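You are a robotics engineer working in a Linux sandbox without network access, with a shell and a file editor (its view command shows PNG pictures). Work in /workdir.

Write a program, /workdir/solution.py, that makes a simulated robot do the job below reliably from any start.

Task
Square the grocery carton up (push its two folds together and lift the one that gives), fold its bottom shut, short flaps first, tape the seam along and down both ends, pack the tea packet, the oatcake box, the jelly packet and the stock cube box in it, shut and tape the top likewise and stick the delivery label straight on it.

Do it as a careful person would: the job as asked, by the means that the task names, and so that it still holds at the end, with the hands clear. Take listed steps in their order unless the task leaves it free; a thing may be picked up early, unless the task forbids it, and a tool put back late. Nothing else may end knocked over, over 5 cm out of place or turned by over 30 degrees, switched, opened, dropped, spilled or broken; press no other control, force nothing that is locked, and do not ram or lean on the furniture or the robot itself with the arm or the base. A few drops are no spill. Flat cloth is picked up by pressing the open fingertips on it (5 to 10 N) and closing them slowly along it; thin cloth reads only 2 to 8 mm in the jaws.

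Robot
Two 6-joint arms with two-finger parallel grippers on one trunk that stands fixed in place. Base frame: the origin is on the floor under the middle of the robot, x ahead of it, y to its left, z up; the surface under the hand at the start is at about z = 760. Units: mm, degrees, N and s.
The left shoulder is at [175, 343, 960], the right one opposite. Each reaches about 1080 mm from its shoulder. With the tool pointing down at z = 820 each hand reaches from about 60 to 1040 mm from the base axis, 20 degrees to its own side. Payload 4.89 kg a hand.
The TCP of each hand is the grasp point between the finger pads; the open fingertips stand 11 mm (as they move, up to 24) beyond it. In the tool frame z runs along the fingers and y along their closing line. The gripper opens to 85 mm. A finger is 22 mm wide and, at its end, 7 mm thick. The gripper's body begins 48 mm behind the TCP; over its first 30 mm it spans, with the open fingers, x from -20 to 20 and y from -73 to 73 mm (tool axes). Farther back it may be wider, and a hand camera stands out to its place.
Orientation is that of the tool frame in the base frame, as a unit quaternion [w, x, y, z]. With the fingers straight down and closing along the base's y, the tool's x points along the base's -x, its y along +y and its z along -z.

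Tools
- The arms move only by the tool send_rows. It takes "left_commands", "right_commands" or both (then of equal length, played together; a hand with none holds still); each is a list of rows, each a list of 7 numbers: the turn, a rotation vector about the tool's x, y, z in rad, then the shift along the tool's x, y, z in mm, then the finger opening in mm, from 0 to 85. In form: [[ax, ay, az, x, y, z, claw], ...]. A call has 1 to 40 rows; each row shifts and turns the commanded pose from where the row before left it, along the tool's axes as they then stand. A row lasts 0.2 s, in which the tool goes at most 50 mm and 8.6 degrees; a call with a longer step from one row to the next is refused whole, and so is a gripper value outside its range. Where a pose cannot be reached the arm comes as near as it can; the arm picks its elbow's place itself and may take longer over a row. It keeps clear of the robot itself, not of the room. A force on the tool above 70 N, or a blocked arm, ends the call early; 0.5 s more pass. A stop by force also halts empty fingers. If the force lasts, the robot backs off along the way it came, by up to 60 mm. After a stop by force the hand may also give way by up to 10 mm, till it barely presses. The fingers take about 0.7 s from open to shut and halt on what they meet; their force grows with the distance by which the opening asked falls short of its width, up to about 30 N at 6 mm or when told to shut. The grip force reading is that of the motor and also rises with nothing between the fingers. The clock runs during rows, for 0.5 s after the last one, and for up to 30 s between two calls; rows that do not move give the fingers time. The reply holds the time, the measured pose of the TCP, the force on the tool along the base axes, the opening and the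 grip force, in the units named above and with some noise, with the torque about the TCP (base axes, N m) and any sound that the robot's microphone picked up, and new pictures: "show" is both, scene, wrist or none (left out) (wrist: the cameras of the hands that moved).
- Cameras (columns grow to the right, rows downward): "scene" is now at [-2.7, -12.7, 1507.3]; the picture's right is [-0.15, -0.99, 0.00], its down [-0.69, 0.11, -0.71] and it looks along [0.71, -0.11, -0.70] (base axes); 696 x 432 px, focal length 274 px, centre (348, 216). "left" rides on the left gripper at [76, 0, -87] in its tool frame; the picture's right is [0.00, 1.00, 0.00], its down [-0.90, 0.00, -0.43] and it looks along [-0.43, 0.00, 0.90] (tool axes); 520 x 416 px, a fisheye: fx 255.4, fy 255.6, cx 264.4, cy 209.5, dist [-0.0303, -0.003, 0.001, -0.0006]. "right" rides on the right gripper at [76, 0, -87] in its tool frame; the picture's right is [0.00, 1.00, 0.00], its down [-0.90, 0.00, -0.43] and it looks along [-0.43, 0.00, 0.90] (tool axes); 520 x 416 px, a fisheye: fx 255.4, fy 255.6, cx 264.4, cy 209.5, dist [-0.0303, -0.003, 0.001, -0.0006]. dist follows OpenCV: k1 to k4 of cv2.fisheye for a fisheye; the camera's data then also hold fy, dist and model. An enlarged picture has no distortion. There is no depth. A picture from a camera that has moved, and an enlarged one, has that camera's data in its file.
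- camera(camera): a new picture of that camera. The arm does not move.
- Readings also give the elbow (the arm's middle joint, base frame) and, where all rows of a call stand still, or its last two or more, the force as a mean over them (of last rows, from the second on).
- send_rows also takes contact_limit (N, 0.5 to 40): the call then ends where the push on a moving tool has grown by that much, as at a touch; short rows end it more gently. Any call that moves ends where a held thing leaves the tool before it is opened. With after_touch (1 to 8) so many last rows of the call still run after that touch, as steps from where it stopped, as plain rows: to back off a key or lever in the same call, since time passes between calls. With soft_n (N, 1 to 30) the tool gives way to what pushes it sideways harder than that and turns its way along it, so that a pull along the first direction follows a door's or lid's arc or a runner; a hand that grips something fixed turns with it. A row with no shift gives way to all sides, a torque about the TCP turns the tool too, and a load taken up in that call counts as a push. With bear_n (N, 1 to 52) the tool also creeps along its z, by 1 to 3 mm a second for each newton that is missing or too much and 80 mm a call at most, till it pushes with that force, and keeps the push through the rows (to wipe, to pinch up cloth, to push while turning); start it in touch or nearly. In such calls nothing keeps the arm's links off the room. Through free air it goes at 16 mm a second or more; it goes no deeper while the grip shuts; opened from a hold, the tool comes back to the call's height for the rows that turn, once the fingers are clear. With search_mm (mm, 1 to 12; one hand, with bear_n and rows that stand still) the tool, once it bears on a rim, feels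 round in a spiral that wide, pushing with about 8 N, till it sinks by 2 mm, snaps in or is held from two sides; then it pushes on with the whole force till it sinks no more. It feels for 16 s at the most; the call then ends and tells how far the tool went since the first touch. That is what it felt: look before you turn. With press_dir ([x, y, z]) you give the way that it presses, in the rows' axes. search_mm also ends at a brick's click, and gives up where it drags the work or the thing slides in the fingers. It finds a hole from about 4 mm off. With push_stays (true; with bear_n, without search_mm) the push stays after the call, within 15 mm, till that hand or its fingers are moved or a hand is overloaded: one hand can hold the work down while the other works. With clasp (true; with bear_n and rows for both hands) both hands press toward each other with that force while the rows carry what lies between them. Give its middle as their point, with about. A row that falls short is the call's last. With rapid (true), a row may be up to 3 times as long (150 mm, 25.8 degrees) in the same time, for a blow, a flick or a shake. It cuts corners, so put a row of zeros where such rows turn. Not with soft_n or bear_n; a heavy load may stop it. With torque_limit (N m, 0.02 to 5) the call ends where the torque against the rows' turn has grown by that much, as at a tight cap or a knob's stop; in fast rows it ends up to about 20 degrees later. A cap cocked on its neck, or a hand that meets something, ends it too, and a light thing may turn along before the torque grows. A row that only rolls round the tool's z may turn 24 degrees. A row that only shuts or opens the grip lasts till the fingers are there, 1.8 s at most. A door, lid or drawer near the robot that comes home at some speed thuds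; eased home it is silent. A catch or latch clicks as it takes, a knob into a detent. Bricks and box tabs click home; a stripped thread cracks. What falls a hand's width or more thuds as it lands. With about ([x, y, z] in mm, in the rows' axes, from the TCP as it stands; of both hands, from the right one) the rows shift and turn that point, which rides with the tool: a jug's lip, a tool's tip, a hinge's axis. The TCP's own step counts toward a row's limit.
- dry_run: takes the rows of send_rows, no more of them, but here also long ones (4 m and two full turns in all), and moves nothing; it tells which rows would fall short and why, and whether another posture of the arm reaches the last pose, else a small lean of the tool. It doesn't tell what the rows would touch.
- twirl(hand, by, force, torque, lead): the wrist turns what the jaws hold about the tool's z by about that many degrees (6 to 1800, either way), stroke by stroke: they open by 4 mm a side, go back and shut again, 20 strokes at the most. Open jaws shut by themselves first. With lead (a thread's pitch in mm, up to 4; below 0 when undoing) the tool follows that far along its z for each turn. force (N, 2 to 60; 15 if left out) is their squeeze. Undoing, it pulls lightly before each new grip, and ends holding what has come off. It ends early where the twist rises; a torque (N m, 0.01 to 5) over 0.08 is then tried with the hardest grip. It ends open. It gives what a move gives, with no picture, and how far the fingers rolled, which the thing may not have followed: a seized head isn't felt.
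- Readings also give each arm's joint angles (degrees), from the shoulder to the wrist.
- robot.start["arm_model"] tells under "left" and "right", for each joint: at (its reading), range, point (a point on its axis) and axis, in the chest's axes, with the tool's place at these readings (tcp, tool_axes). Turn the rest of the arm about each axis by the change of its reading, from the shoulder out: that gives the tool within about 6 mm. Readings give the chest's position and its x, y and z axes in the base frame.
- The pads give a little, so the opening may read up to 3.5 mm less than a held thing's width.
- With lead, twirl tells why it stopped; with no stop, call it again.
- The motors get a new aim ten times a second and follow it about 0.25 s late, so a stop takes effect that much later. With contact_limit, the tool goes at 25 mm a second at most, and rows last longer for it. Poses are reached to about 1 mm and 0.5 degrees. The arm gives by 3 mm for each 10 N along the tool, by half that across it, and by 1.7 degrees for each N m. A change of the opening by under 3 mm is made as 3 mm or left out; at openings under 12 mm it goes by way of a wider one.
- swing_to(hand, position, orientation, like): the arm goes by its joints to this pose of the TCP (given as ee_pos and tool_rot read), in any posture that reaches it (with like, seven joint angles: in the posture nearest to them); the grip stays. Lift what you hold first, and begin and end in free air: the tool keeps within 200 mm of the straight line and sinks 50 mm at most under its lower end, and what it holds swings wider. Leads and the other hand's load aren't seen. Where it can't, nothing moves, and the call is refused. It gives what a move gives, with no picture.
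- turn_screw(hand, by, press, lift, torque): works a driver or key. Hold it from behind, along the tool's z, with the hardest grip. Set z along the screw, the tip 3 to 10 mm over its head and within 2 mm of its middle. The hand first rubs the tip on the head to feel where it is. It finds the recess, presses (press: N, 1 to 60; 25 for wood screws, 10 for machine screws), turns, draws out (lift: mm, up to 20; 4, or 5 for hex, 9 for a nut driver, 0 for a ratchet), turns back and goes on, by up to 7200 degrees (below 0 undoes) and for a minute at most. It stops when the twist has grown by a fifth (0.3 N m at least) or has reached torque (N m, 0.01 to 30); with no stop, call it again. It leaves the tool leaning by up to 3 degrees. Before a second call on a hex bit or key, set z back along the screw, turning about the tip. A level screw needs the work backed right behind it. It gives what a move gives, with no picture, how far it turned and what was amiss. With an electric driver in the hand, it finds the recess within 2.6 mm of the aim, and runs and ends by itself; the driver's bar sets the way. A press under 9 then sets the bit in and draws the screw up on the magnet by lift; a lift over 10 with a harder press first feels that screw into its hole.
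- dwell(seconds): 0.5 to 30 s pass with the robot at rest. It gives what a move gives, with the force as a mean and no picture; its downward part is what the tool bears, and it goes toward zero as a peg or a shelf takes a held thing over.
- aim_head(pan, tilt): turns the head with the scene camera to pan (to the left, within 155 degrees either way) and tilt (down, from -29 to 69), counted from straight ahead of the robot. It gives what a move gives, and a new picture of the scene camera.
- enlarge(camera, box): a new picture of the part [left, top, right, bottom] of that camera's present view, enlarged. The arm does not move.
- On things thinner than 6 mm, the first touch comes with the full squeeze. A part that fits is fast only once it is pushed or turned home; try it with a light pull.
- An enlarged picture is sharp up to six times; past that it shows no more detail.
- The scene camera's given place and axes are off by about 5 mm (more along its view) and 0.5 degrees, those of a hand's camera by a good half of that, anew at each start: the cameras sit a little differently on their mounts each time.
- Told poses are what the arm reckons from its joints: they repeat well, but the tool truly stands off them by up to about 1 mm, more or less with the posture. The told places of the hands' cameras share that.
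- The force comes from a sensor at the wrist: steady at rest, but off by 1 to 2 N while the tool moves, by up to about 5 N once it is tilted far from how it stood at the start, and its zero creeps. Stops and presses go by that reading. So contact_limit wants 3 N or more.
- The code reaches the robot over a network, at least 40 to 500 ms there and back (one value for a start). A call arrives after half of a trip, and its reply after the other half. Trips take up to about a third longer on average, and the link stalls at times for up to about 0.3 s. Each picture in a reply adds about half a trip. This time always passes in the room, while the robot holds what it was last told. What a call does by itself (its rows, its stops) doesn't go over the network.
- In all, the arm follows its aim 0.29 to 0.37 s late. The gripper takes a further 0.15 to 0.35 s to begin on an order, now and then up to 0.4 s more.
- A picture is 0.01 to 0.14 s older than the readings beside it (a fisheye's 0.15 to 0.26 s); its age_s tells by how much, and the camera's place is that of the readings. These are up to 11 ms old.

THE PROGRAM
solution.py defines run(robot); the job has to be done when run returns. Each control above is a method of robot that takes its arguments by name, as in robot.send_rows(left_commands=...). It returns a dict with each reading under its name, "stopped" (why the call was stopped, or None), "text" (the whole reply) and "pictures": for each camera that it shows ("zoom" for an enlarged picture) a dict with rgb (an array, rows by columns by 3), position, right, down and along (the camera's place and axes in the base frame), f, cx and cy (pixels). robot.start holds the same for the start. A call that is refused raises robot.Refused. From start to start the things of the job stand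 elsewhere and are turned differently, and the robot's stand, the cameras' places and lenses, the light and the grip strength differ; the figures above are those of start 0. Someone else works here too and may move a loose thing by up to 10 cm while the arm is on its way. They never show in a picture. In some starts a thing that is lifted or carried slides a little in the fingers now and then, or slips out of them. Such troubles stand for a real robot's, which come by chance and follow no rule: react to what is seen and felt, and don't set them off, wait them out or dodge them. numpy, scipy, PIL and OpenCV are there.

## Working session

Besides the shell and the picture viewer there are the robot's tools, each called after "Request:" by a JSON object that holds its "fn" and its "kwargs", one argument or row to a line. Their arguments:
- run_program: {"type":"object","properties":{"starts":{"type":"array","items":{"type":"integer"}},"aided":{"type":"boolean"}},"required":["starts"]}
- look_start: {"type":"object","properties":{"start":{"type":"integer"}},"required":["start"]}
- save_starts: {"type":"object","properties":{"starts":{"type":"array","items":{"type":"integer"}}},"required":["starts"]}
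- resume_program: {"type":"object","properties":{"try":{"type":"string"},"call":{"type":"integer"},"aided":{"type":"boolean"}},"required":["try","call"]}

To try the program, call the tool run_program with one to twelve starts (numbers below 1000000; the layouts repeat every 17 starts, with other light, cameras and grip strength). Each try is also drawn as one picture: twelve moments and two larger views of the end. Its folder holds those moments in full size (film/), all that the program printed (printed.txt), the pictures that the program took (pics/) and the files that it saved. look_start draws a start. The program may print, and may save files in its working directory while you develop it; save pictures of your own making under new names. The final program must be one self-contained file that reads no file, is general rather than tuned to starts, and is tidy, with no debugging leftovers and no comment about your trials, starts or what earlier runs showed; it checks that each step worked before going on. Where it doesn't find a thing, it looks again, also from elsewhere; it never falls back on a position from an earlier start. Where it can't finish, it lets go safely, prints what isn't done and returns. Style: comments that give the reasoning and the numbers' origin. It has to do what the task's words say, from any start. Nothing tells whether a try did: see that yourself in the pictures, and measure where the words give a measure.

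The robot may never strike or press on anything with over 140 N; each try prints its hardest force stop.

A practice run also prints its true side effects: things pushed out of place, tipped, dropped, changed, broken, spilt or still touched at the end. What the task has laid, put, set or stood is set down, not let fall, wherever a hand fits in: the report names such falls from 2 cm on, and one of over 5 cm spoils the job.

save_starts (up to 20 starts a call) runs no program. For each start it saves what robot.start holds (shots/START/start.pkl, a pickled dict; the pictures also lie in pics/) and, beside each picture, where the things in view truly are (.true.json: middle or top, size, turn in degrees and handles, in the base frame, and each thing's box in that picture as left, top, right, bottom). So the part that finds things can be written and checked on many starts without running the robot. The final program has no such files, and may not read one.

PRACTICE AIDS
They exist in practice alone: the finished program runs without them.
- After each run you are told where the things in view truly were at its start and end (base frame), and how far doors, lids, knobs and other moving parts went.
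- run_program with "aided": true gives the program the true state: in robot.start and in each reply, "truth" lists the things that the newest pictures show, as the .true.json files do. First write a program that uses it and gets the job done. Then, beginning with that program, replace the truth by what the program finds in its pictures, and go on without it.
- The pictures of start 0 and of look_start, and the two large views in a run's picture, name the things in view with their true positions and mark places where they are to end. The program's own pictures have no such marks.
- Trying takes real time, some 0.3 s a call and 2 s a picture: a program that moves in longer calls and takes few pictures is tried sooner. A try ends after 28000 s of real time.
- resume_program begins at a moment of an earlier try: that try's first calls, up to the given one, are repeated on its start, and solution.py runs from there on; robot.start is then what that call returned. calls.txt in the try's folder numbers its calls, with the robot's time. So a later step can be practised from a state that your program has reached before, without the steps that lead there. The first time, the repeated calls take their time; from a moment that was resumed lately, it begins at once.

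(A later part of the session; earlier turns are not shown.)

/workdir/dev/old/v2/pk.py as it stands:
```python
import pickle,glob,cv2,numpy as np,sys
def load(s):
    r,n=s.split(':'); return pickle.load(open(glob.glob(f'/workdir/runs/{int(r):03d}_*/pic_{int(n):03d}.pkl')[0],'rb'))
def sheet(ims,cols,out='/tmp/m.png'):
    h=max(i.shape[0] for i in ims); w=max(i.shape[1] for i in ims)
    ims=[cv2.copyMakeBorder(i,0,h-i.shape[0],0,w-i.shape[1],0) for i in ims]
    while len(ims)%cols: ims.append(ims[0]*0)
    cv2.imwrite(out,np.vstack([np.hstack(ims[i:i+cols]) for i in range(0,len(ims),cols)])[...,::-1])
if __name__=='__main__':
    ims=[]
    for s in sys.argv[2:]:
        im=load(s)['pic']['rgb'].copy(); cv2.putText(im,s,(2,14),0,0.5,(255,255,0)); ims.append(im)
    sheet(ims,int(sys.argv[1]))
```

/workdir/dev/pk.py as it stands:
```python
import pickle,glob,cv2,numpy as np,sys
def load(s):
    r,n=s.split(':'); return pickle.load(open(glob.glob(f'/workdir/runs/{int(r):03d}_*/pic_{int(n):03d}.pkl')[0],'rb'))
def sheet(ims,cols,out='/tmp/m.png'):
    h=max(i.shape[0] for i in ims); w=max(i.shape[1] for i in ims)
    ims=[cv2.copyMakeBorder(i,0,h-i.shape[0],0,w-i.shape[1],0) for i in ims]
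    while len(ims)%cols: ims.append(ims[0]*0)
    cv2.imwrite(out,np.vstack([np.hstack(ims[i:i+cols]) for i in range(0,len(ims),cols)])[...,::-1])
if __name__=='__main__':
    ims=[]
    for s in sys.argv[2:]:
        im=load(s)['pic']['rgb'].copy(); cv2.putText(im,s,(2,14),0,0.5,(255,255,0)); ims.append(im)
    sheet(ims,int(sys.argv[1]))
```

```bash
cd /workdir/dev; cat sizes.py eyes.py main.py x9.py
```

```text
# ---------------------------------------------------------------- the things' measured sizes

# The carton: inside length and width, height of a wall, depth of a flap, thickness of the board.
# Its frame has u along its length and its origin in the middle of the side that lies on the table.
LENGTH, WIDTH, WALL, FLAP, BOARD = 240.0, 170.0, 101.0, 86.0, 3.5
END, FLANK = LENGTH / 2 + BOARD, WIDTH / 2 + BOARD  # the outer faces of the short and the long walls
# The heights of the walls' middle and upper rim while the bottom (it stands on its open top flaps) or the top faces up.
MIDDLE = {"bottom": WALL / 2 + FLAP - 0.5, "top": WALL / 2 + BOARD / 2}
RIM = {end: middle + WALL / 2 for end, middle in MIDDLE.items()}
# The goods, in the order of the task: length, width, height. They lie in a row along the middle of a tray.
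GOODS = {"tea packet": (110, 52, 40), "oatcake box": (115, 50, 40), "jelly packet": (85, 54, 28), "stock cube box": (75, 48, 26)}
TRAY_FLOOR, TRAY_WIDTH = 4.0, 170.0
# The label's width and length, and the height at which its feeder offers it.
LABEL, FEEDER = (76.0, 114.0), 75.0
# The tape's width, the radius of the gun's roller, and the height of the roller's middle while the gun lies on its side.
TAPE, ROLLER, GUN_HEIGHT = 48.0, 12.5, 29.0
# Places on the gun, from the middle of its roller: towards the nose, towards the roll, and up as it lies on its side.
HUB, HUB_RADIUS, ROLL_RADIUS = vec(-106, 61, 26), 37.0, 54.0
HANDLE, HANDLE_WIDTH, HANDLE_END = vec(-230, 34, 16), 21.0, -294.0
# The slope of the gun while it stands on its roller and its roll: that of the line that touches both.
STANDING = 49.0


# ---------------------------------------------------------------- looking

BASE = Spot(0, 0, 0)
CAMERA_AT = vec(76, 0, -87)  # in the tool frame, as the task gives it
# At this height of the TCP the hands pass over the carton however it stands (272 mm with all flaps out).
CRUISE = 320.0

# Each state of the carton: what it looks like, and from where (u, v, h) it just fills the camera's view.
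# The squared tube is seen from its left, since from above its skew hardly shows.
CARTON = {"flat": (lying_carton([2]), (85, 0, 440)),
          "skewed": (lying_carton(range(14, 67)), (40, 0, 490)),
          "square": (lying_carton(range(68, 93)), (-180, 0, 500)),
          "on its side": (carton_on_side(), (0, -42, 500)),
          **{end + " " + state: (model(end), (0, 0, RIM[end] + 305))
             for end in RIM for state, model in (("open", open_carton), ("ajar", ajar_carton), ("shut", shut_carton))}}
# The other things: what each looks like, and the hand that works with it.
THINGS = {**{name: (packet(name, TRAY_FLOOR), "left") for name in GOODS},
          "tape gun": (tape_gun(), "right"), "fallen gun": (fallen_gun(), "right"), "label": (label(FEEDER, overhang=28), "right")}


def home(hand):
    """Where a hand waits: outside its shoulder and out of the other camera's view of the carton."""
    return BASE.tip((SIDE[hand] * 400, 560, CRUISE + 10), -UP, (0, -1, 0), 85)


def aloft(pose):
    """A pose raised to the cruising height, where the arms reach only about 760 mm ahead."""
    x, y, z = pose[0]
    return (vec(min(x, 760), y, max(z, TABLE + CRUISE)), *pose[1:])


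class Eyes(Rig):
    """Finds the things with the hands' cameras and keeps where each was last seen."""

    def __init__(self, robot):
        super().__init__(robot)
        self.offset = {h: np.zeros(3) for h in HANDS}  # how far each camera sits off its told place, in the tool frame
        self.spots = {}
        self.carton, self.state, self.skew = None, "flat", 2.0
        self.plan = None  # the newest look

    def fly(self, hand, pose):
        """Up, across and down to a pose."""
        ends, over = (self.pose(hand), pose), []
        if np.linalg.norm((ends[0][0] - ends[1][0])[:2]) > 40:
            over = [aloft(end) for end in ends if end[0][2] < TABLE + CRUISE - 15]
        self.travel(**{hand: over + [pose]})

    def rest(self, *hands):
        """Park the hands high and to their sides, out of each other's way."""
        ways = {h: [aloft(self.pose(h)), home(h)] for h in hands if np.linalg.norm(self.pose(h)[0] - home(h)[0]) > 10}
        if ways:
            self.travel(**ways)

    def photo(self, hand):
        # A picture may be 0.26 s old and the arm 0.37 s late: let it stand first.
        self.move(**{hand: [self.here(hand)]})
        return Photo(self.robot.camera(camera=hand)["pictures"][hand], self.pose(hand)[1] @ self.offset[hand])

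    def look(self, hand, eye, side):
        """Look down from `eye`, or from as near to it as the arm reaches, with the camera on the hand's side at that bearing."""
        self.rest(*[h for h in HANDS if h != hand and h not in self.carries])
        inward = unit(self.arm[hand].point[1] - eye)
        shortcuts = [(nearer, swing) for nearer in range(0, 300, 15) for swing in range(-60, 61, 15)]
        for nearer, swing in sorted(shortcuts, key=lambda s: s[0] + abs(s[1])):
            # The camera sees from 21 degrees outside the tool's axis to the fingertips, 32 inside: a lean of 6 evens that out.
            out = vec(cos(side + swing), sin(side + swing), 0)
            R = frame(out * sin(6) - UP * cos(6), out)
            pose = eye + inward * nearer - R @ CAMERA_AT, R, 85
            if self.arm[hand].reaches(pose):
                self.fly(hand, pose)
                self.plan = Plan(self.photo(hand))
                return self.plan
        raise Trouble("the %s camera cannot get to where it has to look" % hand)

    def find(self, name, hand, looks, state, guess, side):
        """Look until a thing shows clearly, in one of its states, from right where that state is best seen.

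        It may have been moved by 100 mm since the last look; if it doesn't show within that, look from all round, and
        allow any turn. Seen from within 30 mm of the right place, an error of 5 mm in height shifts it by half a millimetre.
        """
        for u, v in ((0, 0), (0, -105), (0, 105), (-160, 0), (160, 0)):
            spot = guess.moved(u, v)
            for _ in range(3):
                eye = spot.at(*looks[state][1])
                plan = self.look(hand, eye, side)
                fits = {key: plan.fit(parts, spot, 110, 90 if u or v else 24) for key, (parts, _) in looks.items()}
                best = max(fits, key=lambda key: fits[key].edges * fits[key].clear)
                if not fits[best].clear:
                    break
                state, spot = best, fits[best].spot
                if np.linalg.norm(spot.at(*looks[state][1]) - eye) < 30:
                    return state, fits[best]
        raise Trouble("the %s is nowhere to be seen" % name)

    def see(self, name):
        """Find one of the other things anew, from 330 mm above the table, where a pixel is about a millimetre."""
        parts, hand = THINGS[name]
        self.spots[name] = self.find(name, hand, {name: (parts, (0, 0, 330))}, name, self.spots[name], 90)[1].spot
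        return self.spots[name]

    def see_carton(self, *states):
        """Find the carton, and tell which of these states it is in."""
        expected = self.state if self.state in states else states[0]
        self.state, seen = self.find("carton", "left", {s: CARTON[s] for s in states}, expected, self.carton, self.carton.heading)
        self.carton, self.skew = seen.spot, seen.shapes[0]
        return self.state

    def scan(self, hand, names, swing=45):
        """Look over the part of the table that a hand reaches, 600 mm at a time, till all these things are found."""
        missing = set(names)
        for ahead, aside in ((780, 300), (780, 550), (780, 50), (650, 300), (900, 300)):
            middle = BASE.moved(SIDE[hand] * aside, ahead)
            plan = self.look(hand, middle.at(0, 0, 520), -SIDE[hand] * 25)
            for name in sorted(missing):
                seen = plan.fit(THINGS[name][0], middle, 300, swing)
                if seen.clear:
                    self.spots[name] = seen.spot
                    missing.remove(name)
            if not missing:
                return
        raise Trouble("nowhere to be seen: " + ", ".join(missing))

    def calibrate(self, name):
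        """Find the few millimetres by which a camera sits off its told place, from three looks at one thing.

        An error across the view changes sign when the hand is rolled by half a turn; one along it shows as parallax.
        """
        parts, hand = THINGS[name]
        height = TABLE + parts[0][0][:, 2].mean()
        for _ in range(3):
            spot, rows, places = self.see(name), [], []
            for v, side in ((120, 90), (-120, 90), (0, -90)):
                plan = self.look(hand, spot.at(0, v, 330), side)
                seen = plan.fit(parts, spot, 25, 6)
                places += [seen.spot.x, seen.spot.y]
                slant = (places[-2:] - plan.eye[:2]) / (plan.eye[2] - height)
                rows.append(np.hstack([np.eye(2), -np.column_stack([np.eye(2), slant]) @ self.pose(hand)[1]]))
            (_, _, *offset), misfit, *_ = np.linalg.lstsq(np.vstack(rows), places, rcond=None)
            # The task says about 3 mm on each axis. At over 18 in all, or if the looks don't agree, the thing itself has moved.
            if seen.clear and misfit < 3 ** 2 and np.linalg.norm(offset) < 18:
                self.offset[hand] += offset
                return
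        raise Trouble("the looks at the %s don't agree" % name)


def run(robot):
    job = Job(robot)
    steps = job.steps()
    while steps and job.achieve(*steps[0][1:]):
        steps.pop(0)
    job.withdraw()
    print("Not done: " + ", ".join(step[0] for step in steps) if steps else "The carton is packed, taped and labelled.")


class Dropped(Exception): pass
class Dropper(Dev):
    drop = None
    def travel(s, left=(), right=(), **options):
        if s.drop and sys._getframe(1).f_code.co_name == 'pack' and s.carries.get('left'):
            name = s.carries['left']; kind = s.drop; long, wide, high = GOODS[name]
            x, y = s.spare.x + s.shift, s.spare.y; R = frame(-UP, (0, 1, 0)); c = s.carton
            if kind == 'side': way = [(vec(x + 20, y + 12, TABLE + 150), R), (vec(x - 5, y + 12, TABLE + 112), turn((0, 1, 0), -82) @ R)]
            if kind == 'back': way = [(vec(x + 20, y + 12, TABLE + 200), R), (vec(x, y + 12, TABLE + 190), turn((0, 1, 0), -100) @ R)]
            if kind == 'end': way = [(vec(x, y + 12, TABLE + 170), R), (vec(x + 10, y + 30, TABLE + 30 + long / 2 + 12), turn((1, 0, 0), -35) @ R), (vec(x + 10, y + 30, TABLE + 22 + long / 2 + 12), turn((1, 0, 0), -84) @ R)]
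            if kind == 'beside': way = [(vec(x, y, TABLE + 290), R), (c.at(-END - 38, 0, 290), turn(UP, 75) @ R)]
            if kind == 'in': way = [*left, shifted(left[-1], -UP * 130)]
            if kind == 'across': way = [*left[:1], shifted(left[-1], -c.U * np.sign(STACK[name]) * 25)]
            super().travel(left=way, step=30); del s.carries['left']
            s.grip(left=wide + 14); log('   DROP', name, kind)
            s.move(left=[s.here('left', -s.aim['left'][1][:, 2] * 45), s.here('left', -s.aim['left'][1][:, 2] * 45 + UP * (60 if kind != 'in' else 100))], step=12) if s.aim['left'][0][2] < TABLE + 250 else 0
            raise Dropped()
        return super().travel(left, right, **options)
    def see_fallen_good(s, name):
        r = super().see_fallen_good(name); t = truth(s.robot.last).get(name)
        log('   FALLEN', r, 'true', t and (t['centre'], t['yaw'], t['tilt'])); return r
    def see(s, name):
        r = super().see(name); t = truth(s.robot.last).get(name)
        log('   LIE', r, 'true', t and (t['centre'], t['yaw'], t['tilt'])); return r
def trial(g, plan):
    for name, kinds in plan.items():
        g.shift = 0 if name == 'tea packet' else 25
        for kind in [*kinds, None]:
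            g.drop = kind
            try: ok = g.achieve(lambda: g.is_packed(name), lambda: g.pack(name))
            except Dropped: g.withdraw(); continue
            log('PRINT', name, 'packed' if ok else 'GAVE UP', truth(g.robot.last).get(name, {}).get('centre'))
            if not ok: return
            break
def start(run, n):
    def go(robot, plan):
        g = mid(robot, run, 8, n); g.__class__ = Dropper; g.gun_place, g.gun_astray = g.spots['tape gun'], False
        g.spare = Spot(g.spots['tea packet'].x, g.spots['tea packet'].y, 0)
        trial(g, plan); g.withdraw()
    return go
```

```bash
cd /workdir; grep -E "DROP|LIE|FALLEN|PRINT" runs/081*/log.txt; cat dev/t4.py; cat dev/pv.py; cat dev/dbg.py; ls runs/081*/pics | tail -30
```

```text
   LIE (640.6, 249.8, 0.4 deg) true ([641.0, 249.0, 784.0], -89.0, 0)
   DROP tea packet end
   FALLEN ((655.4, 270.9, -83.5 deg), (52, 40, 110), 4.0) true ([655.0, 270.0, 819.0], 97.0, 90)
PRINT Trouble: the tea packet is nowhere to be seen
PRINT Trouble: the tea packet is nowhere to be seen
PRINT Trouble: the tea packet is nowhere to be seen
PRINT Trouble: the tea packet is nowhere to be seen
PRINT tea packet GAVE UP [638.0, 243.0, 784.0]
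import sys,time; sys.path.insert(0,'/workdir/dev')
from pk import *
exec(''.join(open('/workdir/dev/'+f).read() for f in ('core.py','sizes.py','sight.py','eyes.py')))
d=open('/workdir/dev/dbg.py').read(); exec(d[:d.index('_fit = Plan.fit')])
def ld(run,n): return pickle.load(open(glob.glob(f'/workdir/runs/0{run}*/pic_{n:03d}.pkl')[0],'rb'))
def marks_of(P,parts,r):
    m=np.vstack([p[s] for p,s in zip(parts,r.shapes)]); i=P.lookup(m,r.spot,np.zeros(1)); return m,P.sharp[i].ravel(),P.seen[i[1:]].ravel()
def draw(P,parts,r,k=1.5):
    photo=P.photo; im=cv2.resize(photo.rgb[:270],None,fx=k,fy=k,interpolation=cv2.INTER_CUBIC); m,v,seen=marks_of(P,parts,r)
    uv=photo.pixels(r.spot.at(0,0,0)+m[:,:3]@r.spot.axes.T)
    for (x,y),c,val in zip(uv,m[:,6],v): cv2.circle(im,(int((x+.5)*k),int((y+.5)*k)),1,((0,0,255) if val>0.4 else (255,0,255)) if c<0 else ((0,255,0) if val>0.5 else (0,0,0)),-1)
    return im
if __name__=='__main__':
  ims=[]
  for run,ns in (('45_start1',(4,7,14,17)),('45_start4',(4,7,14,17,20)),('45_start7',(4,7,14,17))):
    for n in ns:
      d=ld(run,n); P=Plan(Photo(d['pic'],0)); line='%s %d'%(run,n)
      for name,(parts,hand) in THINGS.items():
        try: t=true_spot(d['truth'],name,name)
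        except KeyError: continue
        r=P.fit(parts,t,30,10)
        if r.edges==0: continue
        w=[P.fit(parts,t.moved(u,v),100,45) for u,v in ((-140,0),(140,0),(0,140),(0,-140))]; w=max((x for x in w if x.spot.apart(t)>15),key=lambda x:x.edges*(x.colours>0.5))
        line+=' | %s %.2f %.2f w %.2f %.2f'%(name[:4],*r[2:],*w[2:])
        if name=='tape gun' and n==14: ims.append(draw(P,parts,r,3)[:,200:1300])
      print(line)
  sheet(ims[:2],1)
# usage: pv.py cols scale RUNPREFIX:call[:x0,y0,x1,y1] ...
import sys,pickle,glob,cv2,numpy as np
from pk import sheet
ims=[]; k=float(sys.argv[2])
for s in sys.argv[3:]:
    p=s.split(':'); im=pickle.load(open(sorted(glob.glob(f'/workdir/runs/{p[0]}*/pic_{int(p[1]):03d}.pkl'))[0],'rb'))['pic']['rgb']
    x0,y0,x1,y1=map(int,p[2].split(',')) if len(p)>2 else (0,0,520,280)
    im=cv2.resize(im[y0:y1,x0:x1],None,fx=k,fy=k,interpolation=cv2.INTER_CUBIC); cv2.putText(im,':'.join(p[:2]),(2,14),0,0.5,(255,255,0)); ims.append(im)
sheet(ims,int(sys.argv[1]))


import json, pickle, os, sys, time
np.set_printoptions(precision=1, suppress=True, linewidth=250)
Spot.__repr__ = lambda s: '(%.1f, %.1f, %.1f deg)' % (s.x, s.y, s.heading)
def log(*a):
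    with open('log.txt', 'a') as f: f.write(' '.join(str(x) for x in a) + '\n')
def fmt(v): return ','.join('%.1f' % x for x in v)
def truth(r): return {t['name'].replace('grocery carton ', ''): t for t in r.get('truth', [])}
def tr(r):
    T = truth(r); out = []
    for n in sorted(T):
        t = T[n]
        if 'now' in t: out.append('%s=%.0f' % (''.join(w[0] for w in n.split()), t['now']))
        elif n == 'inside': out.append('in %s y%s' % (t.get('top'), t.get('yaw')))
    return ' '.join(out)
def caller():
    f = sys._getframe(2); names = []
    while f:
        n = f.f_code.co_name
        if n not in ('send', 'move', 'call', 'together', 'travel', '<lambda>', 'run', 'photo', 'run_steps', 'fly', 'achieve', 'look', 'find') and f.f_globals is globals(): names.append('%s:%d' % (n, f.f_lineno))
        f = f.f_back
    return '<'.join(names[:2])
class Counted:
    def __init__(s, robot, n=0): s._r = robot; s.n = n; s.start = robot.start; s.Refused = robot.Refused; s.job = None; s.peek = None; s.box = (270, 120, 420, 240); s.known = {}
    def __getattr__(s, name):
        f = getattr(s._r, name)
        def call(**kw):
            s.n += 1; r = f(**kw); g = s.job; who = caller()
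            line = '%d t%.0f %s' % (s.n, r.get('t', 0), who)
            if r.get('pictures'): s.last = r
            if name == 'send_rows':
                for h in HANDS:
                    F = np.array(r[h + '_ft_force'])
                    if h + '_commands' in kw or np.linalg.norm(F) > 6.5:
                        p = np.array(r[h + '_ee_pos']); e = p - g.aim[h][0]
                        line += ' |%s %s' % (h[0], ','.join('%.0f' % x for x in p)) + (' e' + fmt(e) if np.abs(e).max() > 1.5 else '') + ' F' + fmt(F) + ' w%.0f' % r[h + '_width']
            else:
                line += ' ' + name + ' ' + tr(r)
                for k, t in truth(r).items():
                    if 'size' in t and 'centre' in t:
                        v = np.array([*t['centre'], t['yaw'], t.get('tilt', 0)])
                        if k in s.known and np.abs(v - s.known[k]).max() > 3 and max(v[2], s.known[k][2]) < (850 if 'gun' in k else 9999): line += '\n    MOVED %s %s -> %s' % (k, fmt(s.known[k]), fmt(v))
                        s.known[k] = v
                for k, p in r['pictures'].items():
                    pickle.dump(dict(pic=p, truth=truth(r), who=who, now={k: v for k, v in g.now.items() if k not in ('pictures', 'truth')}, state=snapshot(g)), open('pic_%03d.pkl' % s.n, 'wb'))
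            odd = [l.replace('the force on the tool changed by as much as was asked', 'TOUCH').split('; the commanded')[0][:160] for l in r['text'].splitlines() if not l.startswith(('t:', 'left_', 'right_', 'chest', 'head pan', 'left joints', 'right joints'))]
            log(line, *(odd if name == 'send_rows' else []))
            if name == 'send_rows' and s.peek and s.peek(who):
                s.n += 1; q = s._r.enlarge(camera='scene', box=list(s.box)); log('   ', s.n, 'peek', tr(q))
            return r
        return call
def snapshot(g):
    def enc(v):
        if isinstance(v, Spot): return ('Spot', v.x, v.y, v.heading)
        if isinstance(v, dict): return {k: enc(x) for k, x in v.items()}
        return v
    return {k: enc(v) for k, v in g.__dict__.items() if k not in ('robot', 'now', 'arm', 'plan', 'move')}
def restore(g, s):
    def dec(v):
        if isinstance(v, tuple) and len(v) == 4 and isinstance(v[0], str) and v[0] == 'Spot': return Spot(*v[1:])
        if isinstance(v, dict): return {k: dec(x) for k, x in v.items()}
        return v
    g.__dict__.update({k: dec(v) for k, v in s.items()})
def shot(g, box=(250, 110, 430, 250)):
    try: return g.robot.enlarge(camera='scene', box=list(box))
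    except Exception as e: log('no shot', e)
def wrap(a, about=0.0, period=180.0): return (a - about + period / 2) % period - period / 2 + about
def box_truth(T):
    for k in ('top flap', 'bottom flap', 'wall'):
        if 'left ' + k in T and 'right ' + k in T:
            key = 'centre' if k == 'wall' else 'pivot'
            a, b = np.array(T['left ' + k][key]), np.array(T['right ' + k][key]); d = a - b
            return Spot(*((a + b) / 2)[:2], wrap(math.degrees(math.atan2(d[1], d[0])) - 90))
    for k in ('top flap', 'bottom flap'):
        if 'front ' + k in T and 'back ' + k in T:
            a, b = np.array(T['front ' + k]['pivot']), np.array(T['back ' + k]['pivot']); d = a - b
            return Spot(*((a + b) / 2)[:2], wrap(math.degrees(math.atan2(d[1], d[0]))))
    i = T['inside']; return Spot(*i['top'][:2], wrap(i['yaw'] + 90))
def tube_truth(T):
    i = T['inside']; return Spot(*i['top'][:2], wrap(i['yaw'] + 90)).moved(v=44.3), (T['left wall']['now'] if 'left wall' in T else 180 - T['back wall']['now'])
def true_spot(T, name, state):
    if name == 'carton': return tube_truth(T)[0] if state in ('flat', 'skewed', 'square') else box_truth(T)
    if name == 'fallen gun': t = T['red tape gun']; return Spot(*t['handles'][0][:2], t['yaw']).moved(u=-1, v=-58)
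    if name == 'tape gun': t = T['red tape gun']; return Spot(*t['handles'][0][:2], t['yaw']).moved(u=-1, v=6)
    t = T['delivery label' if name == 'label' else name]; return Spot(*t['centre'][:2], t['yaw'] + 90)
_fit = Plan.fit
def fit_logged(s, parts, guess, reach, swing):
    t0 = time.time(); r = _fit(s, parts, guess, reach, swing)
    name = [k for k, v in {**CARTON, **THINGS}.items() if v[0] is parts] or [sys._getframe(1).f_code.co_name]
    log('    fit', name[0], r.spot, [x if isinstance(x, (tuple, str)) else float(x) for x in r.shapes], 'q %.2f %.2f' % r[2:], '%.1fs' % (time.time() - t0)); return r
Plan.fit = fit_logged
_bare = bare_stretch
def bare_stretch(photo, carton, track):
    rgb, _ = photo.sample(np.array([[carton.at(u, v * s, h) for v in (8, 12, 16, 36, 40, 44) for s in (-1, 1)] for u, h in track]))
    tape, board = (part.sum(1)[:, 1] / part.sum(1)[:, 0] for part in np.split(rgb, 2, axis=1))
    n = _bare(photo, carton, track); log('    bare', n, np.percentile(100 * tape / board, [0, 50, 90, 100]).round()); return n
def print(*a): log('PRINT', *a)
class Dev(Job):
    def find(s, name, *a):
        state, seen = super().find(name, *a)
        try: t = true_spot(truth(s.robot.last), name, state); log('   SEEN', name, state, 'err', fmt(t.local(seen.spot.at(0, 0, 0))[:2]), '%.1f' % wrap(seen.spot.heading - t.heading))
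        except KeyError: log('   SEEN', name, state)
        return state, seen
    def calibrate(s, name):
        super().calibrate(name); log('   OFFSET', s.offset[THINGS[name][1]])
    def measure_gun(s):
        hub = super().measure_gun(); o, t = s.gun_in_hand; T = truth(s.robot.last); p, R = s.pose('right')
        log('   GUN turn %.1f grip' % math.degrees(math.atan2(t[2, 0], t[0, 0])), -t.T @ o, 'err', s.hub_error, 'true handle', 'red tape gun' in T and t.T @ (R.T @ (np.array(T['red tape gun']['handles'][0]) - p) - o)); return hub
def run_steps(robot, source=None, first=0, last=99, cls=None, peek=None):
    c = Counted(robot); c.peek = peek and (lambda who: re.search(peek, who))
    if source:
        s = pickle.load(open('/workdir/runs/%s/ck_%d.pkl' % (source, first), 'rb'))
        c.start = {**s['start'], **robot.start}; c.n = s['n']
    g = (cls or Dev)(c); c.job = g
    if source: restore(g, s['state'])
    for i, (name, done, work) in enumerate(g.steps()):
        if i < first: continue
        pickle.dump(dict(n=c.n, state=snapshot(g), start={k: c.start[k] for k in ('arm_model', 'chest position')}), open('ck_%d.pkl' % i, 'wb'))
        log('==== STEP', i, name, 'from call', c.n, 'real %.0f' % (time.time() % 100000))
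        if i > last: return g
        try:
            if not g.achieve(done, work): log('GAVE UP', name); return g
        except Exception as e:
            import traceback; log(traceback.format_exc(limit=-4)); shot(g); return g
    g.withdraw(); log('ALL DONE', 'real %.0f' % (time.time() % 100000))
    return g
def mid(robot, source, step, n):
    c = Counted(robot); s = pickle.load(open('/workdir/runs/%s/ck_%d.pkl' % (source, step), 'rb'))
    c.start = {**s['start'], **robot.start}; c.n = n
    g = Dev(c); c.job = g; restore(g, s['state']); g.settle(); g.opening = {h: g.width(h) for h in HANDS}
    return g
388_left.json
388_left.png
391_left.json
391_left.png
397_left.json
397_left.png
400_left.json
400_left.png
403_left.json
403_left.png
407_left.json
407_left.png
410_left.json
410_left.png
413_left.json
413_left.png
419_left.json
419_left.png
422_left.json
422_left.png
425_left.json
425_left.png
428_left.json
428_left.png
432_left.json
432_left.png
435_left.json
435_left.png
441_left.json
441_left.png
```

```bash
cd /workdir/dev; cat core.py
```

```text
"""Make up a flat grocery carton, pack it, tape it and label it.

The carton is opened and squared where it lies, then turned over by three quarter turns: bottom up, on its side,
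upright. Things are found with the hands' cameras, by fitting their edges and colours; what a picture can't tell to
a millimetre is felt. Each step is checked by a look, and tried again from that look if it didn't work.
Units are mm, degrees and N.
"""
import math
import re
from collections import namedtuple
from contextlib import suppress

import cv2
import numpy as np
from scipy.optimize import least_squares
from scipy.spatial.transform import Rotation

HANDS = ("left", "right")
SIDE = {"left": -1.0, "right": 1.0}
UP = np.array([0.0, 0.0, 1.0])
TABLE = 760.0  # the height of the work surface, as the task gives it
FINGER = 11.0  # half the width of a finger


class Trouble(Exception):
    """A step did not go as it should."""


# ---------------------------------------------------------------- geometry

def sin(degrees):
    return math.sin(math.radians(degrees))


def cos(degrees):
    return math.cos(math.radians(degrees))


def vec(*a):
    return np.array(a, float)


def unit(v):
    v = np.asarray(v, float)
    return v / np.linalg.norm(v)


def turn(axis, degrees):
    """The matrix of a turn about an axis."""
    return Rotation.from_rotvec(unit(axis) * math.radians(degrees)).as_matrix()


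def turn_between(Ra, Rb):
    """The rotation vector, in Ra's axes, that takes Ra to Rb."""
    return Rotation.from_matrix(Ra.T @ Rb).as_rotvec()


def blend(a, b, t):
    """The pose that lies the fraction t of the way from pose a to pose b."""
    return a[0] + (b[0] - a[0]) * t, a[1] @ Rotation.from_rotvec(turn_between(a[1], b[1]) * t).as_matrix()


def shifted(pose, by):
    return (pose[0] + by, *pose[1:])


def frame(along, camera):
    """The tool orientation with the fingers along one direction and the camera as near to another side as can be."""
    z = unit(along)
    y = unit(np.cross(z, camera))
    return np.column_stack([np.cross(y, z), y, z])


def tip_reach(opening):
    """How far the fingertips stand beyond the TCP: 11 mm open, 24 mm shut, on the arc of the 57 mm finger links."""
    return 24.0 - 56.9 + math.sqrt(57.15 ** 2 - (opening / 2 - 5.2) ** 2)


class Spot:
    """A level frame on the table: u to the right, v away from the robot (at the heading), h up."""

    def __init__(self, x, y, heading):
        self.x, self.y, self.heading = float(x), float(y), float(heading)
        self.V = vec(cos(heading), sin(heading), 0)
        self.U = np.cross(self.V, UP)
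        self.axes = np.column_stack([self.U, self.V, UP])

    def at(self, u, v, h):
        return vec(self.x, self.y, TABLE) + self.axes @ vec(u, v, h)

    def local(self, point):
        return self.axes.T @ (point - self.at(0, 0, 0))

    def moved(self, u=0.0, v=0.0, by=0.0):
        """The frame shifted along its own axes, then turned to the left."""
        return Spot(*self.at(u, v, 0)[:2], self.heading + by)

    def towards(self, other, t):
        return Spot(self.x + (other.x - self.x) * t, self.y + (other.y - self.y) * t, self.heading + (other.heading - self.heading) * t)

    def apart(self, other):
        return math.hypot(other.x - self.x, other.y - self.y)

    def tip(self, point, along, camera, opening, corner=(0.0, 0.0)):
        """The pose that puts a point of the fingertips' end face (corner, in tool x and y) at a place of this frame."""
        R = self.axes @ frame(along, camera)
        return self.at(*point) - R @ vec(*corner, tip_reach(opening)), R, opening


# ---------------------------------------------------------------- arms

class Arm:
    """Forward and inverse kinematics from the model that the robot gives at the start."""

    def __init__(self, start, hand):
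        model = start["arm_model"][hand]
        chest = np.array(start["chest position"], float)
        # The readings list seven joints; the one without an axis doesn't exist on these arms.
        self.live = [i for i, a in enumerate(model["axis"]) if np.linalg.norm(a) > 0.5]
        self.at = np.array(model["at"], float)[self.live]
        self.range = np.array(model["range"], float)[self.live]
        self.point = np.array(model["point"], float)[self.live] + chest
        self.axis = np.array([unit(model["axis"][i]) for i in self.live])
        self.tcp = np.array(model["tcp"], float) + chest
        self.tool = Rotation.from_matrix(np.array(model["tool_axes"], float).T).as_matrix()

    def forward(self, q):
        """The tool's place and orientation, and each joint's point and axis."""
        turns = Rotation.from_rotvec(self.axis * np.radians(q - self.at)[:, None]).as_matrix()
        R, t = np.eye(3), np.zeros(3)
        points, axes = [], []
        for p, a, Ri in zip(self.point, self.axis, turns):
            points.append(R @ p + t)
            axes.append(R @ a)
            t = t + R @ (p - Ri @ p)
            R = R @ Ri
        return R @ self.tcp + t, R @ self.tool, np.array(points), np.array(axes)

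    def follow(self, pose, q):
        """The joint angles for a pose near to the posture q, or None; 300 mm weigh as much as one radian."""
        q = np.array(q, float)
        for _ in range(60):
            p, R, points, axes = self.forward(q)
            error = np.r_[(pose[0] - p) / 300, R @ turn_between(R, pose[1])]
            if np.linalg.norm(error) < 1e-3:
                return q
            J = np.vstack([np.cross(axes, p - points).T / 300, axes.T])
            # Damped least squares, in steps of at most 0.3 rad, so that the arm stays in its posture.
            step = np.linalg.solve(J.T @ J + 1e-4 * np.eye(6), J.T @ error)
            q += np.degrees(step * min(1.0, 0.3 / np.abs(step).max()))
        return None

    def posture(self, pose):
        """The elbow-up joint angles for a pose, or None. The roll is left to the end, since only the last joint makes it."""
        q = vec(0, 30, 90, 120, 90, 0)  # elbow up and bent square, fingers down
        p, R = self.forward(q)[:2]
        swung = Rotation.align_vectors([pose[1][:, 2]], [R[:, 2]])[0].as_matrix() @ R
        for t in np.linspace(0.2, 1, 5):
            q = self.follow(blend((p, R), (pose[0], swung), t), q)
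            if q is None:
                return None
        q[5] += math.degrees(turn_between(swung, pose[1]) @ swung.T @ self.forward(q)[3][5])
        q[5] = (q[5] + 180) % 360 - 180
        return q

    def reaches(self, pose):
        """Whether the arm gets there with some room at each joint's end and without its elbow stretched."""
        q = self.posture(pose)
        return q is not None and q[2] > 25 and bool(np.all((q > self.range[:, 0] + 4) & (q < self.range[:, 1] - 4)))


class Rig:
    """Moves the hands through poses (position, orientation[, opening]) given in the base frame."""

    def __init__(self, robot):
        self.robot = robot
        self.now = robot.start
        self.arm = {h: Arm(robot.start, h) for h in HANDS}
        # Rows are steps from the commanded pose, which lies beyond the measured one while a hand presses.
        self.aim = {h: self.pose(h) for h in HANDS}
        self.opening = {h: min(85.0, self.width(h)) for h in HANDS}
        self.carries = {}  # the name of what each hand holds
        self.zero = {h: np.zeros(3) for h in HANDS}  # the force reading without a touch

    def pose(self, hand):
        w, x, y, z = self.now[hand + "_tool_rot"]
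        return np.array(self.now[hand + "_ee_pos"], float), Rotation.from_quat([x, y, z, w]).as_matrix()

    def force(self, hand):
        return np.array(self.now[hand + "_ft_force"], float)

    def width(self, hand):
        return float(self.now[hand + "_width"])

    def settle(self, hands=HANDS):
        """Take the measured poses as the commanded ones: right in free air and after a stop."""
        for hand in hands:
            self.aim[hand] = self.pose(hand)

    def subdivide(self, paths, step, spin):
        """Each hand's poses row by row; the hands reach their n-th waypoints together."""
        last = {h: (*self.aim[h], self.opening[h]) for h in paths}
        rows = {h: [] for h in paths}
        for k in range(max(map(len, paths.values()))):
            goals = {h: (*path[min(k, len(path) - 1)], last[h][2])[:3] for h, path in paths.items()}
            count = max(max(np.linalg.norm(goals[h][0] - last[h][0]) / step,
                            math.degrees(np.linalg.norm(turn_between(last[h][1], goals[h][1]))) / spin) for h in paths)
            count = max(1, math.ceil(count - 1e-6))
            for h in paths:
                rows[h] += [(*blend(last[h], goals[h], i / count), goals[h][2]) for i in range(1, count + 1)]
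            last = goals
        return rows

    def send(self, poses, **options):
        """One call of send_rows, with each pose given as a step from the one before."""
        commands = {}
        for hand, path in poses.items():
            commands[hand + "_commands"] = rows = []
            for p, R, opening in path:
                p0, R0 = self.aim[hand]
                rows.append([*turn_between(R0, R).tolist(), *(R0.T @ (p - p0)).tolist(), float(opening)])
                self.aim[hand], self.opening[hand] = (p, R), opening
        self.now = self.robot.send_rows(**commands, **options)

    def move(self, left=(), right=(), step=45.0, spin=8.0, **options):
        """Play the hands' waypoints together. True if a touch ended the move (only with contact_limit).

        A row goes at most `step` mm and `spin` degrees (the robot allows 50 and 8.6), and a call takes 40 rows.
        A waypoint given several times is a pause of 0.2 s for each repeat, in which the lagging arm catches up.
        """
        paths = {h: list(path) for h, path in zip(HANDS, (left, right)) if len(path)}
        while all(paths.values()):
            poses = self.subdivide(paths, step, spin)
            self.send({h: rows[:40] for h, rows in poses.items()}, **options)
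            stop, done = self.now["stopped"], 40
            if stop or "out of reach" in self.now["text"]:
                # A stop makes the robot forget what both hands were told, so a resting hand's push has to be given anew.
                resting = {h: [self.aim[h]] * len(poses[next(iter(poses))]) for h in HANDS}
                poses = {**resting, **poses}
                self.settle()
                if not stop:
                    raise Trouble("an arm could not reach where it had to go")
                let_go = re.search(r"row (\d+) \((left|right) hand\): the held thing left", stop)
                if not let_go:
                    if "contact_limit" in options:
                        return True
                    raise Trouble("an arm met something on its way")
                # The robot also reports this when two open fingers just lift off a surface.
                if let_go[2] in self.carries:
                    raise Trouble("the %s slipped out of the fingers" % self.carries.pop(let_go[2]))
                done = int(let_go[1]) - 1
            paths = {h: rows[done:] for h, rows in poses.items()}
        return False

    def joints(self, hand, pose):
        q = self.arm[hand].posture(pose)
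        if q is None:
            raise Trouble("a place is out of the %s arm's reach" % hand)
        return q

    def route(self, hand, waypoints):
        """Straight lines through the waypoints, with the turns that the joints would make, so that none runs out."""
        arm, path = self.arm[hand], []
        last, q0 = self.aim[hand], np.array(self.now[hand + "_joint angles"], float)[arm.live]
        for goal in waypoints:
            q1 = self.joints(hand, goal)
            for t in (0.25, 0.5, 0.75):
                path.append((last[0] + (goal[0] - last[0]) * t, arm.forward(q0 + (q1 - q0) * t)[1], *goal[2:]))
            path.append(goal)
            last, q0 = goal, q1
        return path

    def travel(self, left=(), right=(), **options):
        """A move through free air, which ends at rest."""
        ways = {h: way for h, way in zip(HANDS, (left, right)) if len(way)}
        self.settle(ways)
        return self.move(**{h: self.route(h, way) + [way[-1]] for h, way in ways.items()}, **options)

    def together(self, pairs, **options):
        """Move through a list of (left, right) waypoints."""
        left, right = zip(*pairs)
        return self.move(left=left, right=right, **options)

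    def here(self, hand, by=(0, 0, 0), opening=None):
        """The hand's commanded pose, shifted."""
        return self.aim[hand][0] + by, self.aim[hand][1], self.opening[hand] if opening is None else opening

    def grip(self, **openings):
        """Set the fingers and wait for them: they start up to 0.75 s late."""
        self.move(**{h: [self.here(h, opening=o)] * 4 for h, o in openings.items()})

    def touch(self, hand, by, limit=4.0, step=2.0):
        """Feel along a line. How far the hand went until it touched, or None. The force sensor needs a limit of 3 N or more."""
        start = self.pose(hand)[0]
        if self.move(**{hand: [self.here(hand, by)]}, step=step, contact_limit=limit):
            return float((self.pose(hand)[0] - start) @ unit(by))
        return None

    def tare(self, hand):
        """Note what the force sensor reads in free air: its zero shifts as the tool tilts."""
        self.move(**{hand: [self.here(hand)] * 3})
        self.zero[hand] = self.force(hand)

    def push(self, hand, direction):
        return float((self.zero[hand] - self.force(hand)) @ direction)

    def bear(self, hand, direction, newtons, most=12.0):
        """Creep along a direction until the hand pushes with that force; how far it went.

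        Unlike a touch this stops nothing, so the other hand keeps its own push. Arm and fingers give by about 0.5 mm a newton.
        """
        went, nearly = 0.0, 0
        for _ in range(14):
            lack = newtons - self.push(hand, direction)
            # Two steps close most of any gap. If a third is needed, the grip itself gives, and two thirds of the force must do.
            nearly += abs(lack) < newtons / 3
            if -newtons / 3 < lack < (newtons / 8 if nearly < 3 else newtons / 3):
                return went
            step = float(np.clip(lack * 0.5, -3, max(3, 0.3 * newtons)))
            went += step
            if went > most:
                break
            self.move(**{hand: [self.here(hand, direction * step)] * 4})
        raise Trouble("the %s hand found nothing to press on" % hand)

    def stroke(self, hand, by, direction, newtons, stage):
        """Slide or roll along a surface, and mend the push after every stage; how far it crept."""
        count, crept = math.ceil(np.linalg.norm(by) / stage), self.bear(hand, direction, newtons, 8)
        for _ in range(count):
            self.move(**{hand: [self.here(hand, by / count)] * 3}, step=4)
            crept += self.bear(hand, direction, newtons, 8)
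        return crept
```

```bash
cd /workdir; grep -nE "camera|fit " runs/081*/log.txt | cut -c1-200 | head -50; cd dev; python3 pv.py 2 1.5 081:296 081:307 081:286 081:279 2>&1 | tail -1
```

```text
3:271 t0 see_carton:810<is_packed:1529 camera bbf=90 btf=1 bw=91 ftf=0 in [671.0, -33.0, 768.0] y-90.0 ltf=0 lw=89 rbf=90 rtf=-0 rw=89
4:    fit top open (671.7, -34.4, 0.0 deg) [0.0] q 0.57 1.00 0.4s
6:    fit in_carton (585.4, 55.1, -93.5 deg) [1.0] q 0.18 0.00 0.0s
9:274 t0 see:804<see:1842 camera bbf=90 btf=1 bw=91 fbf=90 ftf=0 in [671.0, -33.0, 768.0] y-90.0 lbf=90 ltf=0 lw=89
10:    fit tea packet (640.6, 249.8, 0.4 deg) [1.0] q 0.88 1.00 0.0s
26:287 t0 see_carton:810<is_packed:1529 camera bbf=90 btf=1 bw=91 ftf=0 in [671.0, -33.0, 768.0] y-90.0 lbf=90 ltf=0 lw=89 rtf=-0 rw=89
28:    fit top open (672.3, -35.0, 0.0 deg) [0.0] q 0.58 1.00 0.5s
30:    fit in_carton (584.6, 47.7, 91.6 deg) [1.0] q 0.17 0.00 0.0s
31:    fit in_carton (586.7, 64.3, 79.6 deg) [1.0] q 0.22 0.00 0.0s
32:    fit in_carton (628.0, 18.1, 0.0 deg) [0.0] q 0.43 0.00 0.0s
35:290 t0 see_fallen_good:1566<see_fallen_good:1839 camera bbf=90 btf=1 bw=91 fbf=90 ftf=0 in [671.0, -33.0, 768.0] y-90.0 lbf=90 ltf=0 lw=89
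36:    fit find (719.5, 248.0, -2.8 deg) [1.0] q 0.74 0.00 0.0s
37:    fit find (716.4, 246.9, -3.3 deg) [1.0] q 0.74 0.00 0.0s
38:    fit find (661.7, 265.2, 6.4 deg) [0.0] q 0.24 1.00 0.0s
41:293 t0 see_fallen_good:1566<see_fallen_good:1839 camera bbf=90 btf=1 bw=91 fbf=90 ftf=0 in [671.0, -33.0, 768.0] y-90.0 lbf=90 ltf=0 lw=89
42:    fit find (693.5, 292.7, 90.2 deg) [-1.0] q 0.38 0.16 0.1s
43:    fit find (686.5, 286.7, 79.3 deg) [1.0] q 0.27 0.25 0.1s
44:    fit find (655.1, 269.8, -84.4 deg) [0.0] q 0.81 1.00 0.0s
47:296 t0 see_fallen_good:1566<see_fallen_good:1839 camera bbf=90 btf=1 bw=91 fbf=90 ftf=0 in [671.0, -33.0, 768.0] y-90.0 lbf=90 ltf=0 lw=89
48:    fit find (719.2, 249.5, -2.4 deg) [1.0] q 0.77 0.00 0.1s
49:    fit find (714.4, 249.7, -3.7 deg) [1.0] q 0.72 0.00 0.1s
50:    fit find (655.4, 270.9, -83.5 deg) [0.0] q 0.87 1.00 0.0s
63:307 t0 see:804<see:1842 camera bbf=90 btf=1 bw=91 fbf=90 ftf=0 in [671.0, -33.0, 768.0] y-90.0 lbf=90 ltf=0 lw=89
65:    fit tea packet (637.7, 243.7, -0.6 deg) [1.0] q 0.25 0.00 0.0s
68:310 t0 see:804<see:1842 camera bbf=90 btf=1 bw=91 ftf=0 in [671.0, -33.0, 768.0] y-90.0 lbf=90 ltf=0 lw=89 rtf=-0
69:    fit tea packet (635.9, 242.2, 0.0 deg) [-1.0] q 0.35 0.00 0.1s
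72:313 t0 see:804<see:1842 camera bbf=90 btf=1 bw=91 fbf=90 ftf=0 in [671.0, -33.0, 768.0] y-90.0 lbf=90 ltf=0 lw=89
73:    fit tea packet (637.2, 243.7, -0.6 deg) [1.0] q 0.23 0.08 0.1s
76:316 t0 see:804<see:1842 camera btf=1 bw=91 ftf=0 in [671.0, -33.0, 768.0] y-90.0 lbf=90 ltf=0 lw=89
77:    fit tea packet (658.4, 291.8, -93.3 deg) [-1.0] q 0.19 0.47 0.1s
80:319 t0 see:804<see:1842 camera bbf=90 btf=1 bw=91 fbf=90 ftf=0 in [671.0, -33.0, 768.0] y-90.0 lbf=90 ltf=0 lw=89 rtf=-0
81:    fit tea packet (658.4, 207.9, -81.2 deg) [1.0] q 0.25 0.03 0.1s
88:325 t0 see_carton:810<is_packed:1529 camera bbf=90 btf=1 bw=91 ftf=0 in [671.0, -33.0, 768.0] y-90.0 ltf=0 lw=89 rbf=90 rtf=-0 rw=89
89:    fit top open (672.0, -34.1, 0.0 deg) [0.0] q 0.57 1.00 0.4s
91:    fit in_carton (582.6, 55.7, -95.3 deg) [1.0] q 0.17 0.00 0.0s
92:    fit in_carton (587.4, -24.8, -86.6 deg) [-1.0] q 0.16 0.00 0.0s
93:    fit in_carton (629.1, -34.5, 0.0 deg) [0.0] q 0.45 0.00 0.0s
96:328 t0 see_fallen_good:1566<see_fallen_good:1839 camera bbf=90 btf=1 bw=91 fbf=90 ftf=0 in [671.0, -33.0, 768.0] y-90.0 lbf=90 ltf=0 lw=89
97:    fit find (638.2, 243.7, -2.3 deg) [-1.0] q 0.25 0.00 0.0s
98:    fit find (633.3, 241.8, -2.2 deg) [-1.0] q 0.24 0.00 0.0s
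99:    fit find (652.8, 248.3, -2.7 deg) [0.0] q 0.32 1.00 0.0s
102:331 t0 see_fallen_good:1566<see_fallen_good:1839 camera bbf=90 btf=1 bw=91 fbf=90 ftf=0 in [671.0, -33.0, 768.0] y-90.0 lbf=90 ltf=0 lw=89
103:    fit find (637.6, 242.3, -0.6 deg) [-1.0] q 0.26 0.00 0.1s
104:    fit find (628.7, 241.1, -2.2 deg) [-1.0] q 0.25 0.00 0.1s
105:    fit find (627.4, 246.7, -2.7 deg) [0.0] q 0.33 1.00 0.1s
108:334 t0 see_fallen_good:1566<see_fallen_good:1839 camera btf=1 bw=91 fbf=90 ftf=0 in [671.0, -33.0, 768.0] y-90.0 lbf=90 ltf=0 lw=89 rtf=-0
109:    fit find (719.5, 248.6, -2.8 deg) [1.0] q 0.77 0.00 0.1s
110:    fit find (720.2, 247.1, -2.7 deg) [1.0] q 0.80 0.00 0.1s
111:    fit find (684.1, 253.5, 87.5 deg) [0.0] q 0.23 0.67 0.0s
114:337 t0 see_fallen_good:1566<see_fallen_good:1839 camera btf=1 bw=91 ftf=0 in [671.0, -33.0, 768.0] y-90.0 lbf=90 ltf=0 lw=89
IndexError: list index out of range
```

```bash
cd /workdir/dev; python3 pv.py 2 1.5 081:296 081:307 081:274 081:334 2>&1 | tail -1
```

```text
(no output)
```

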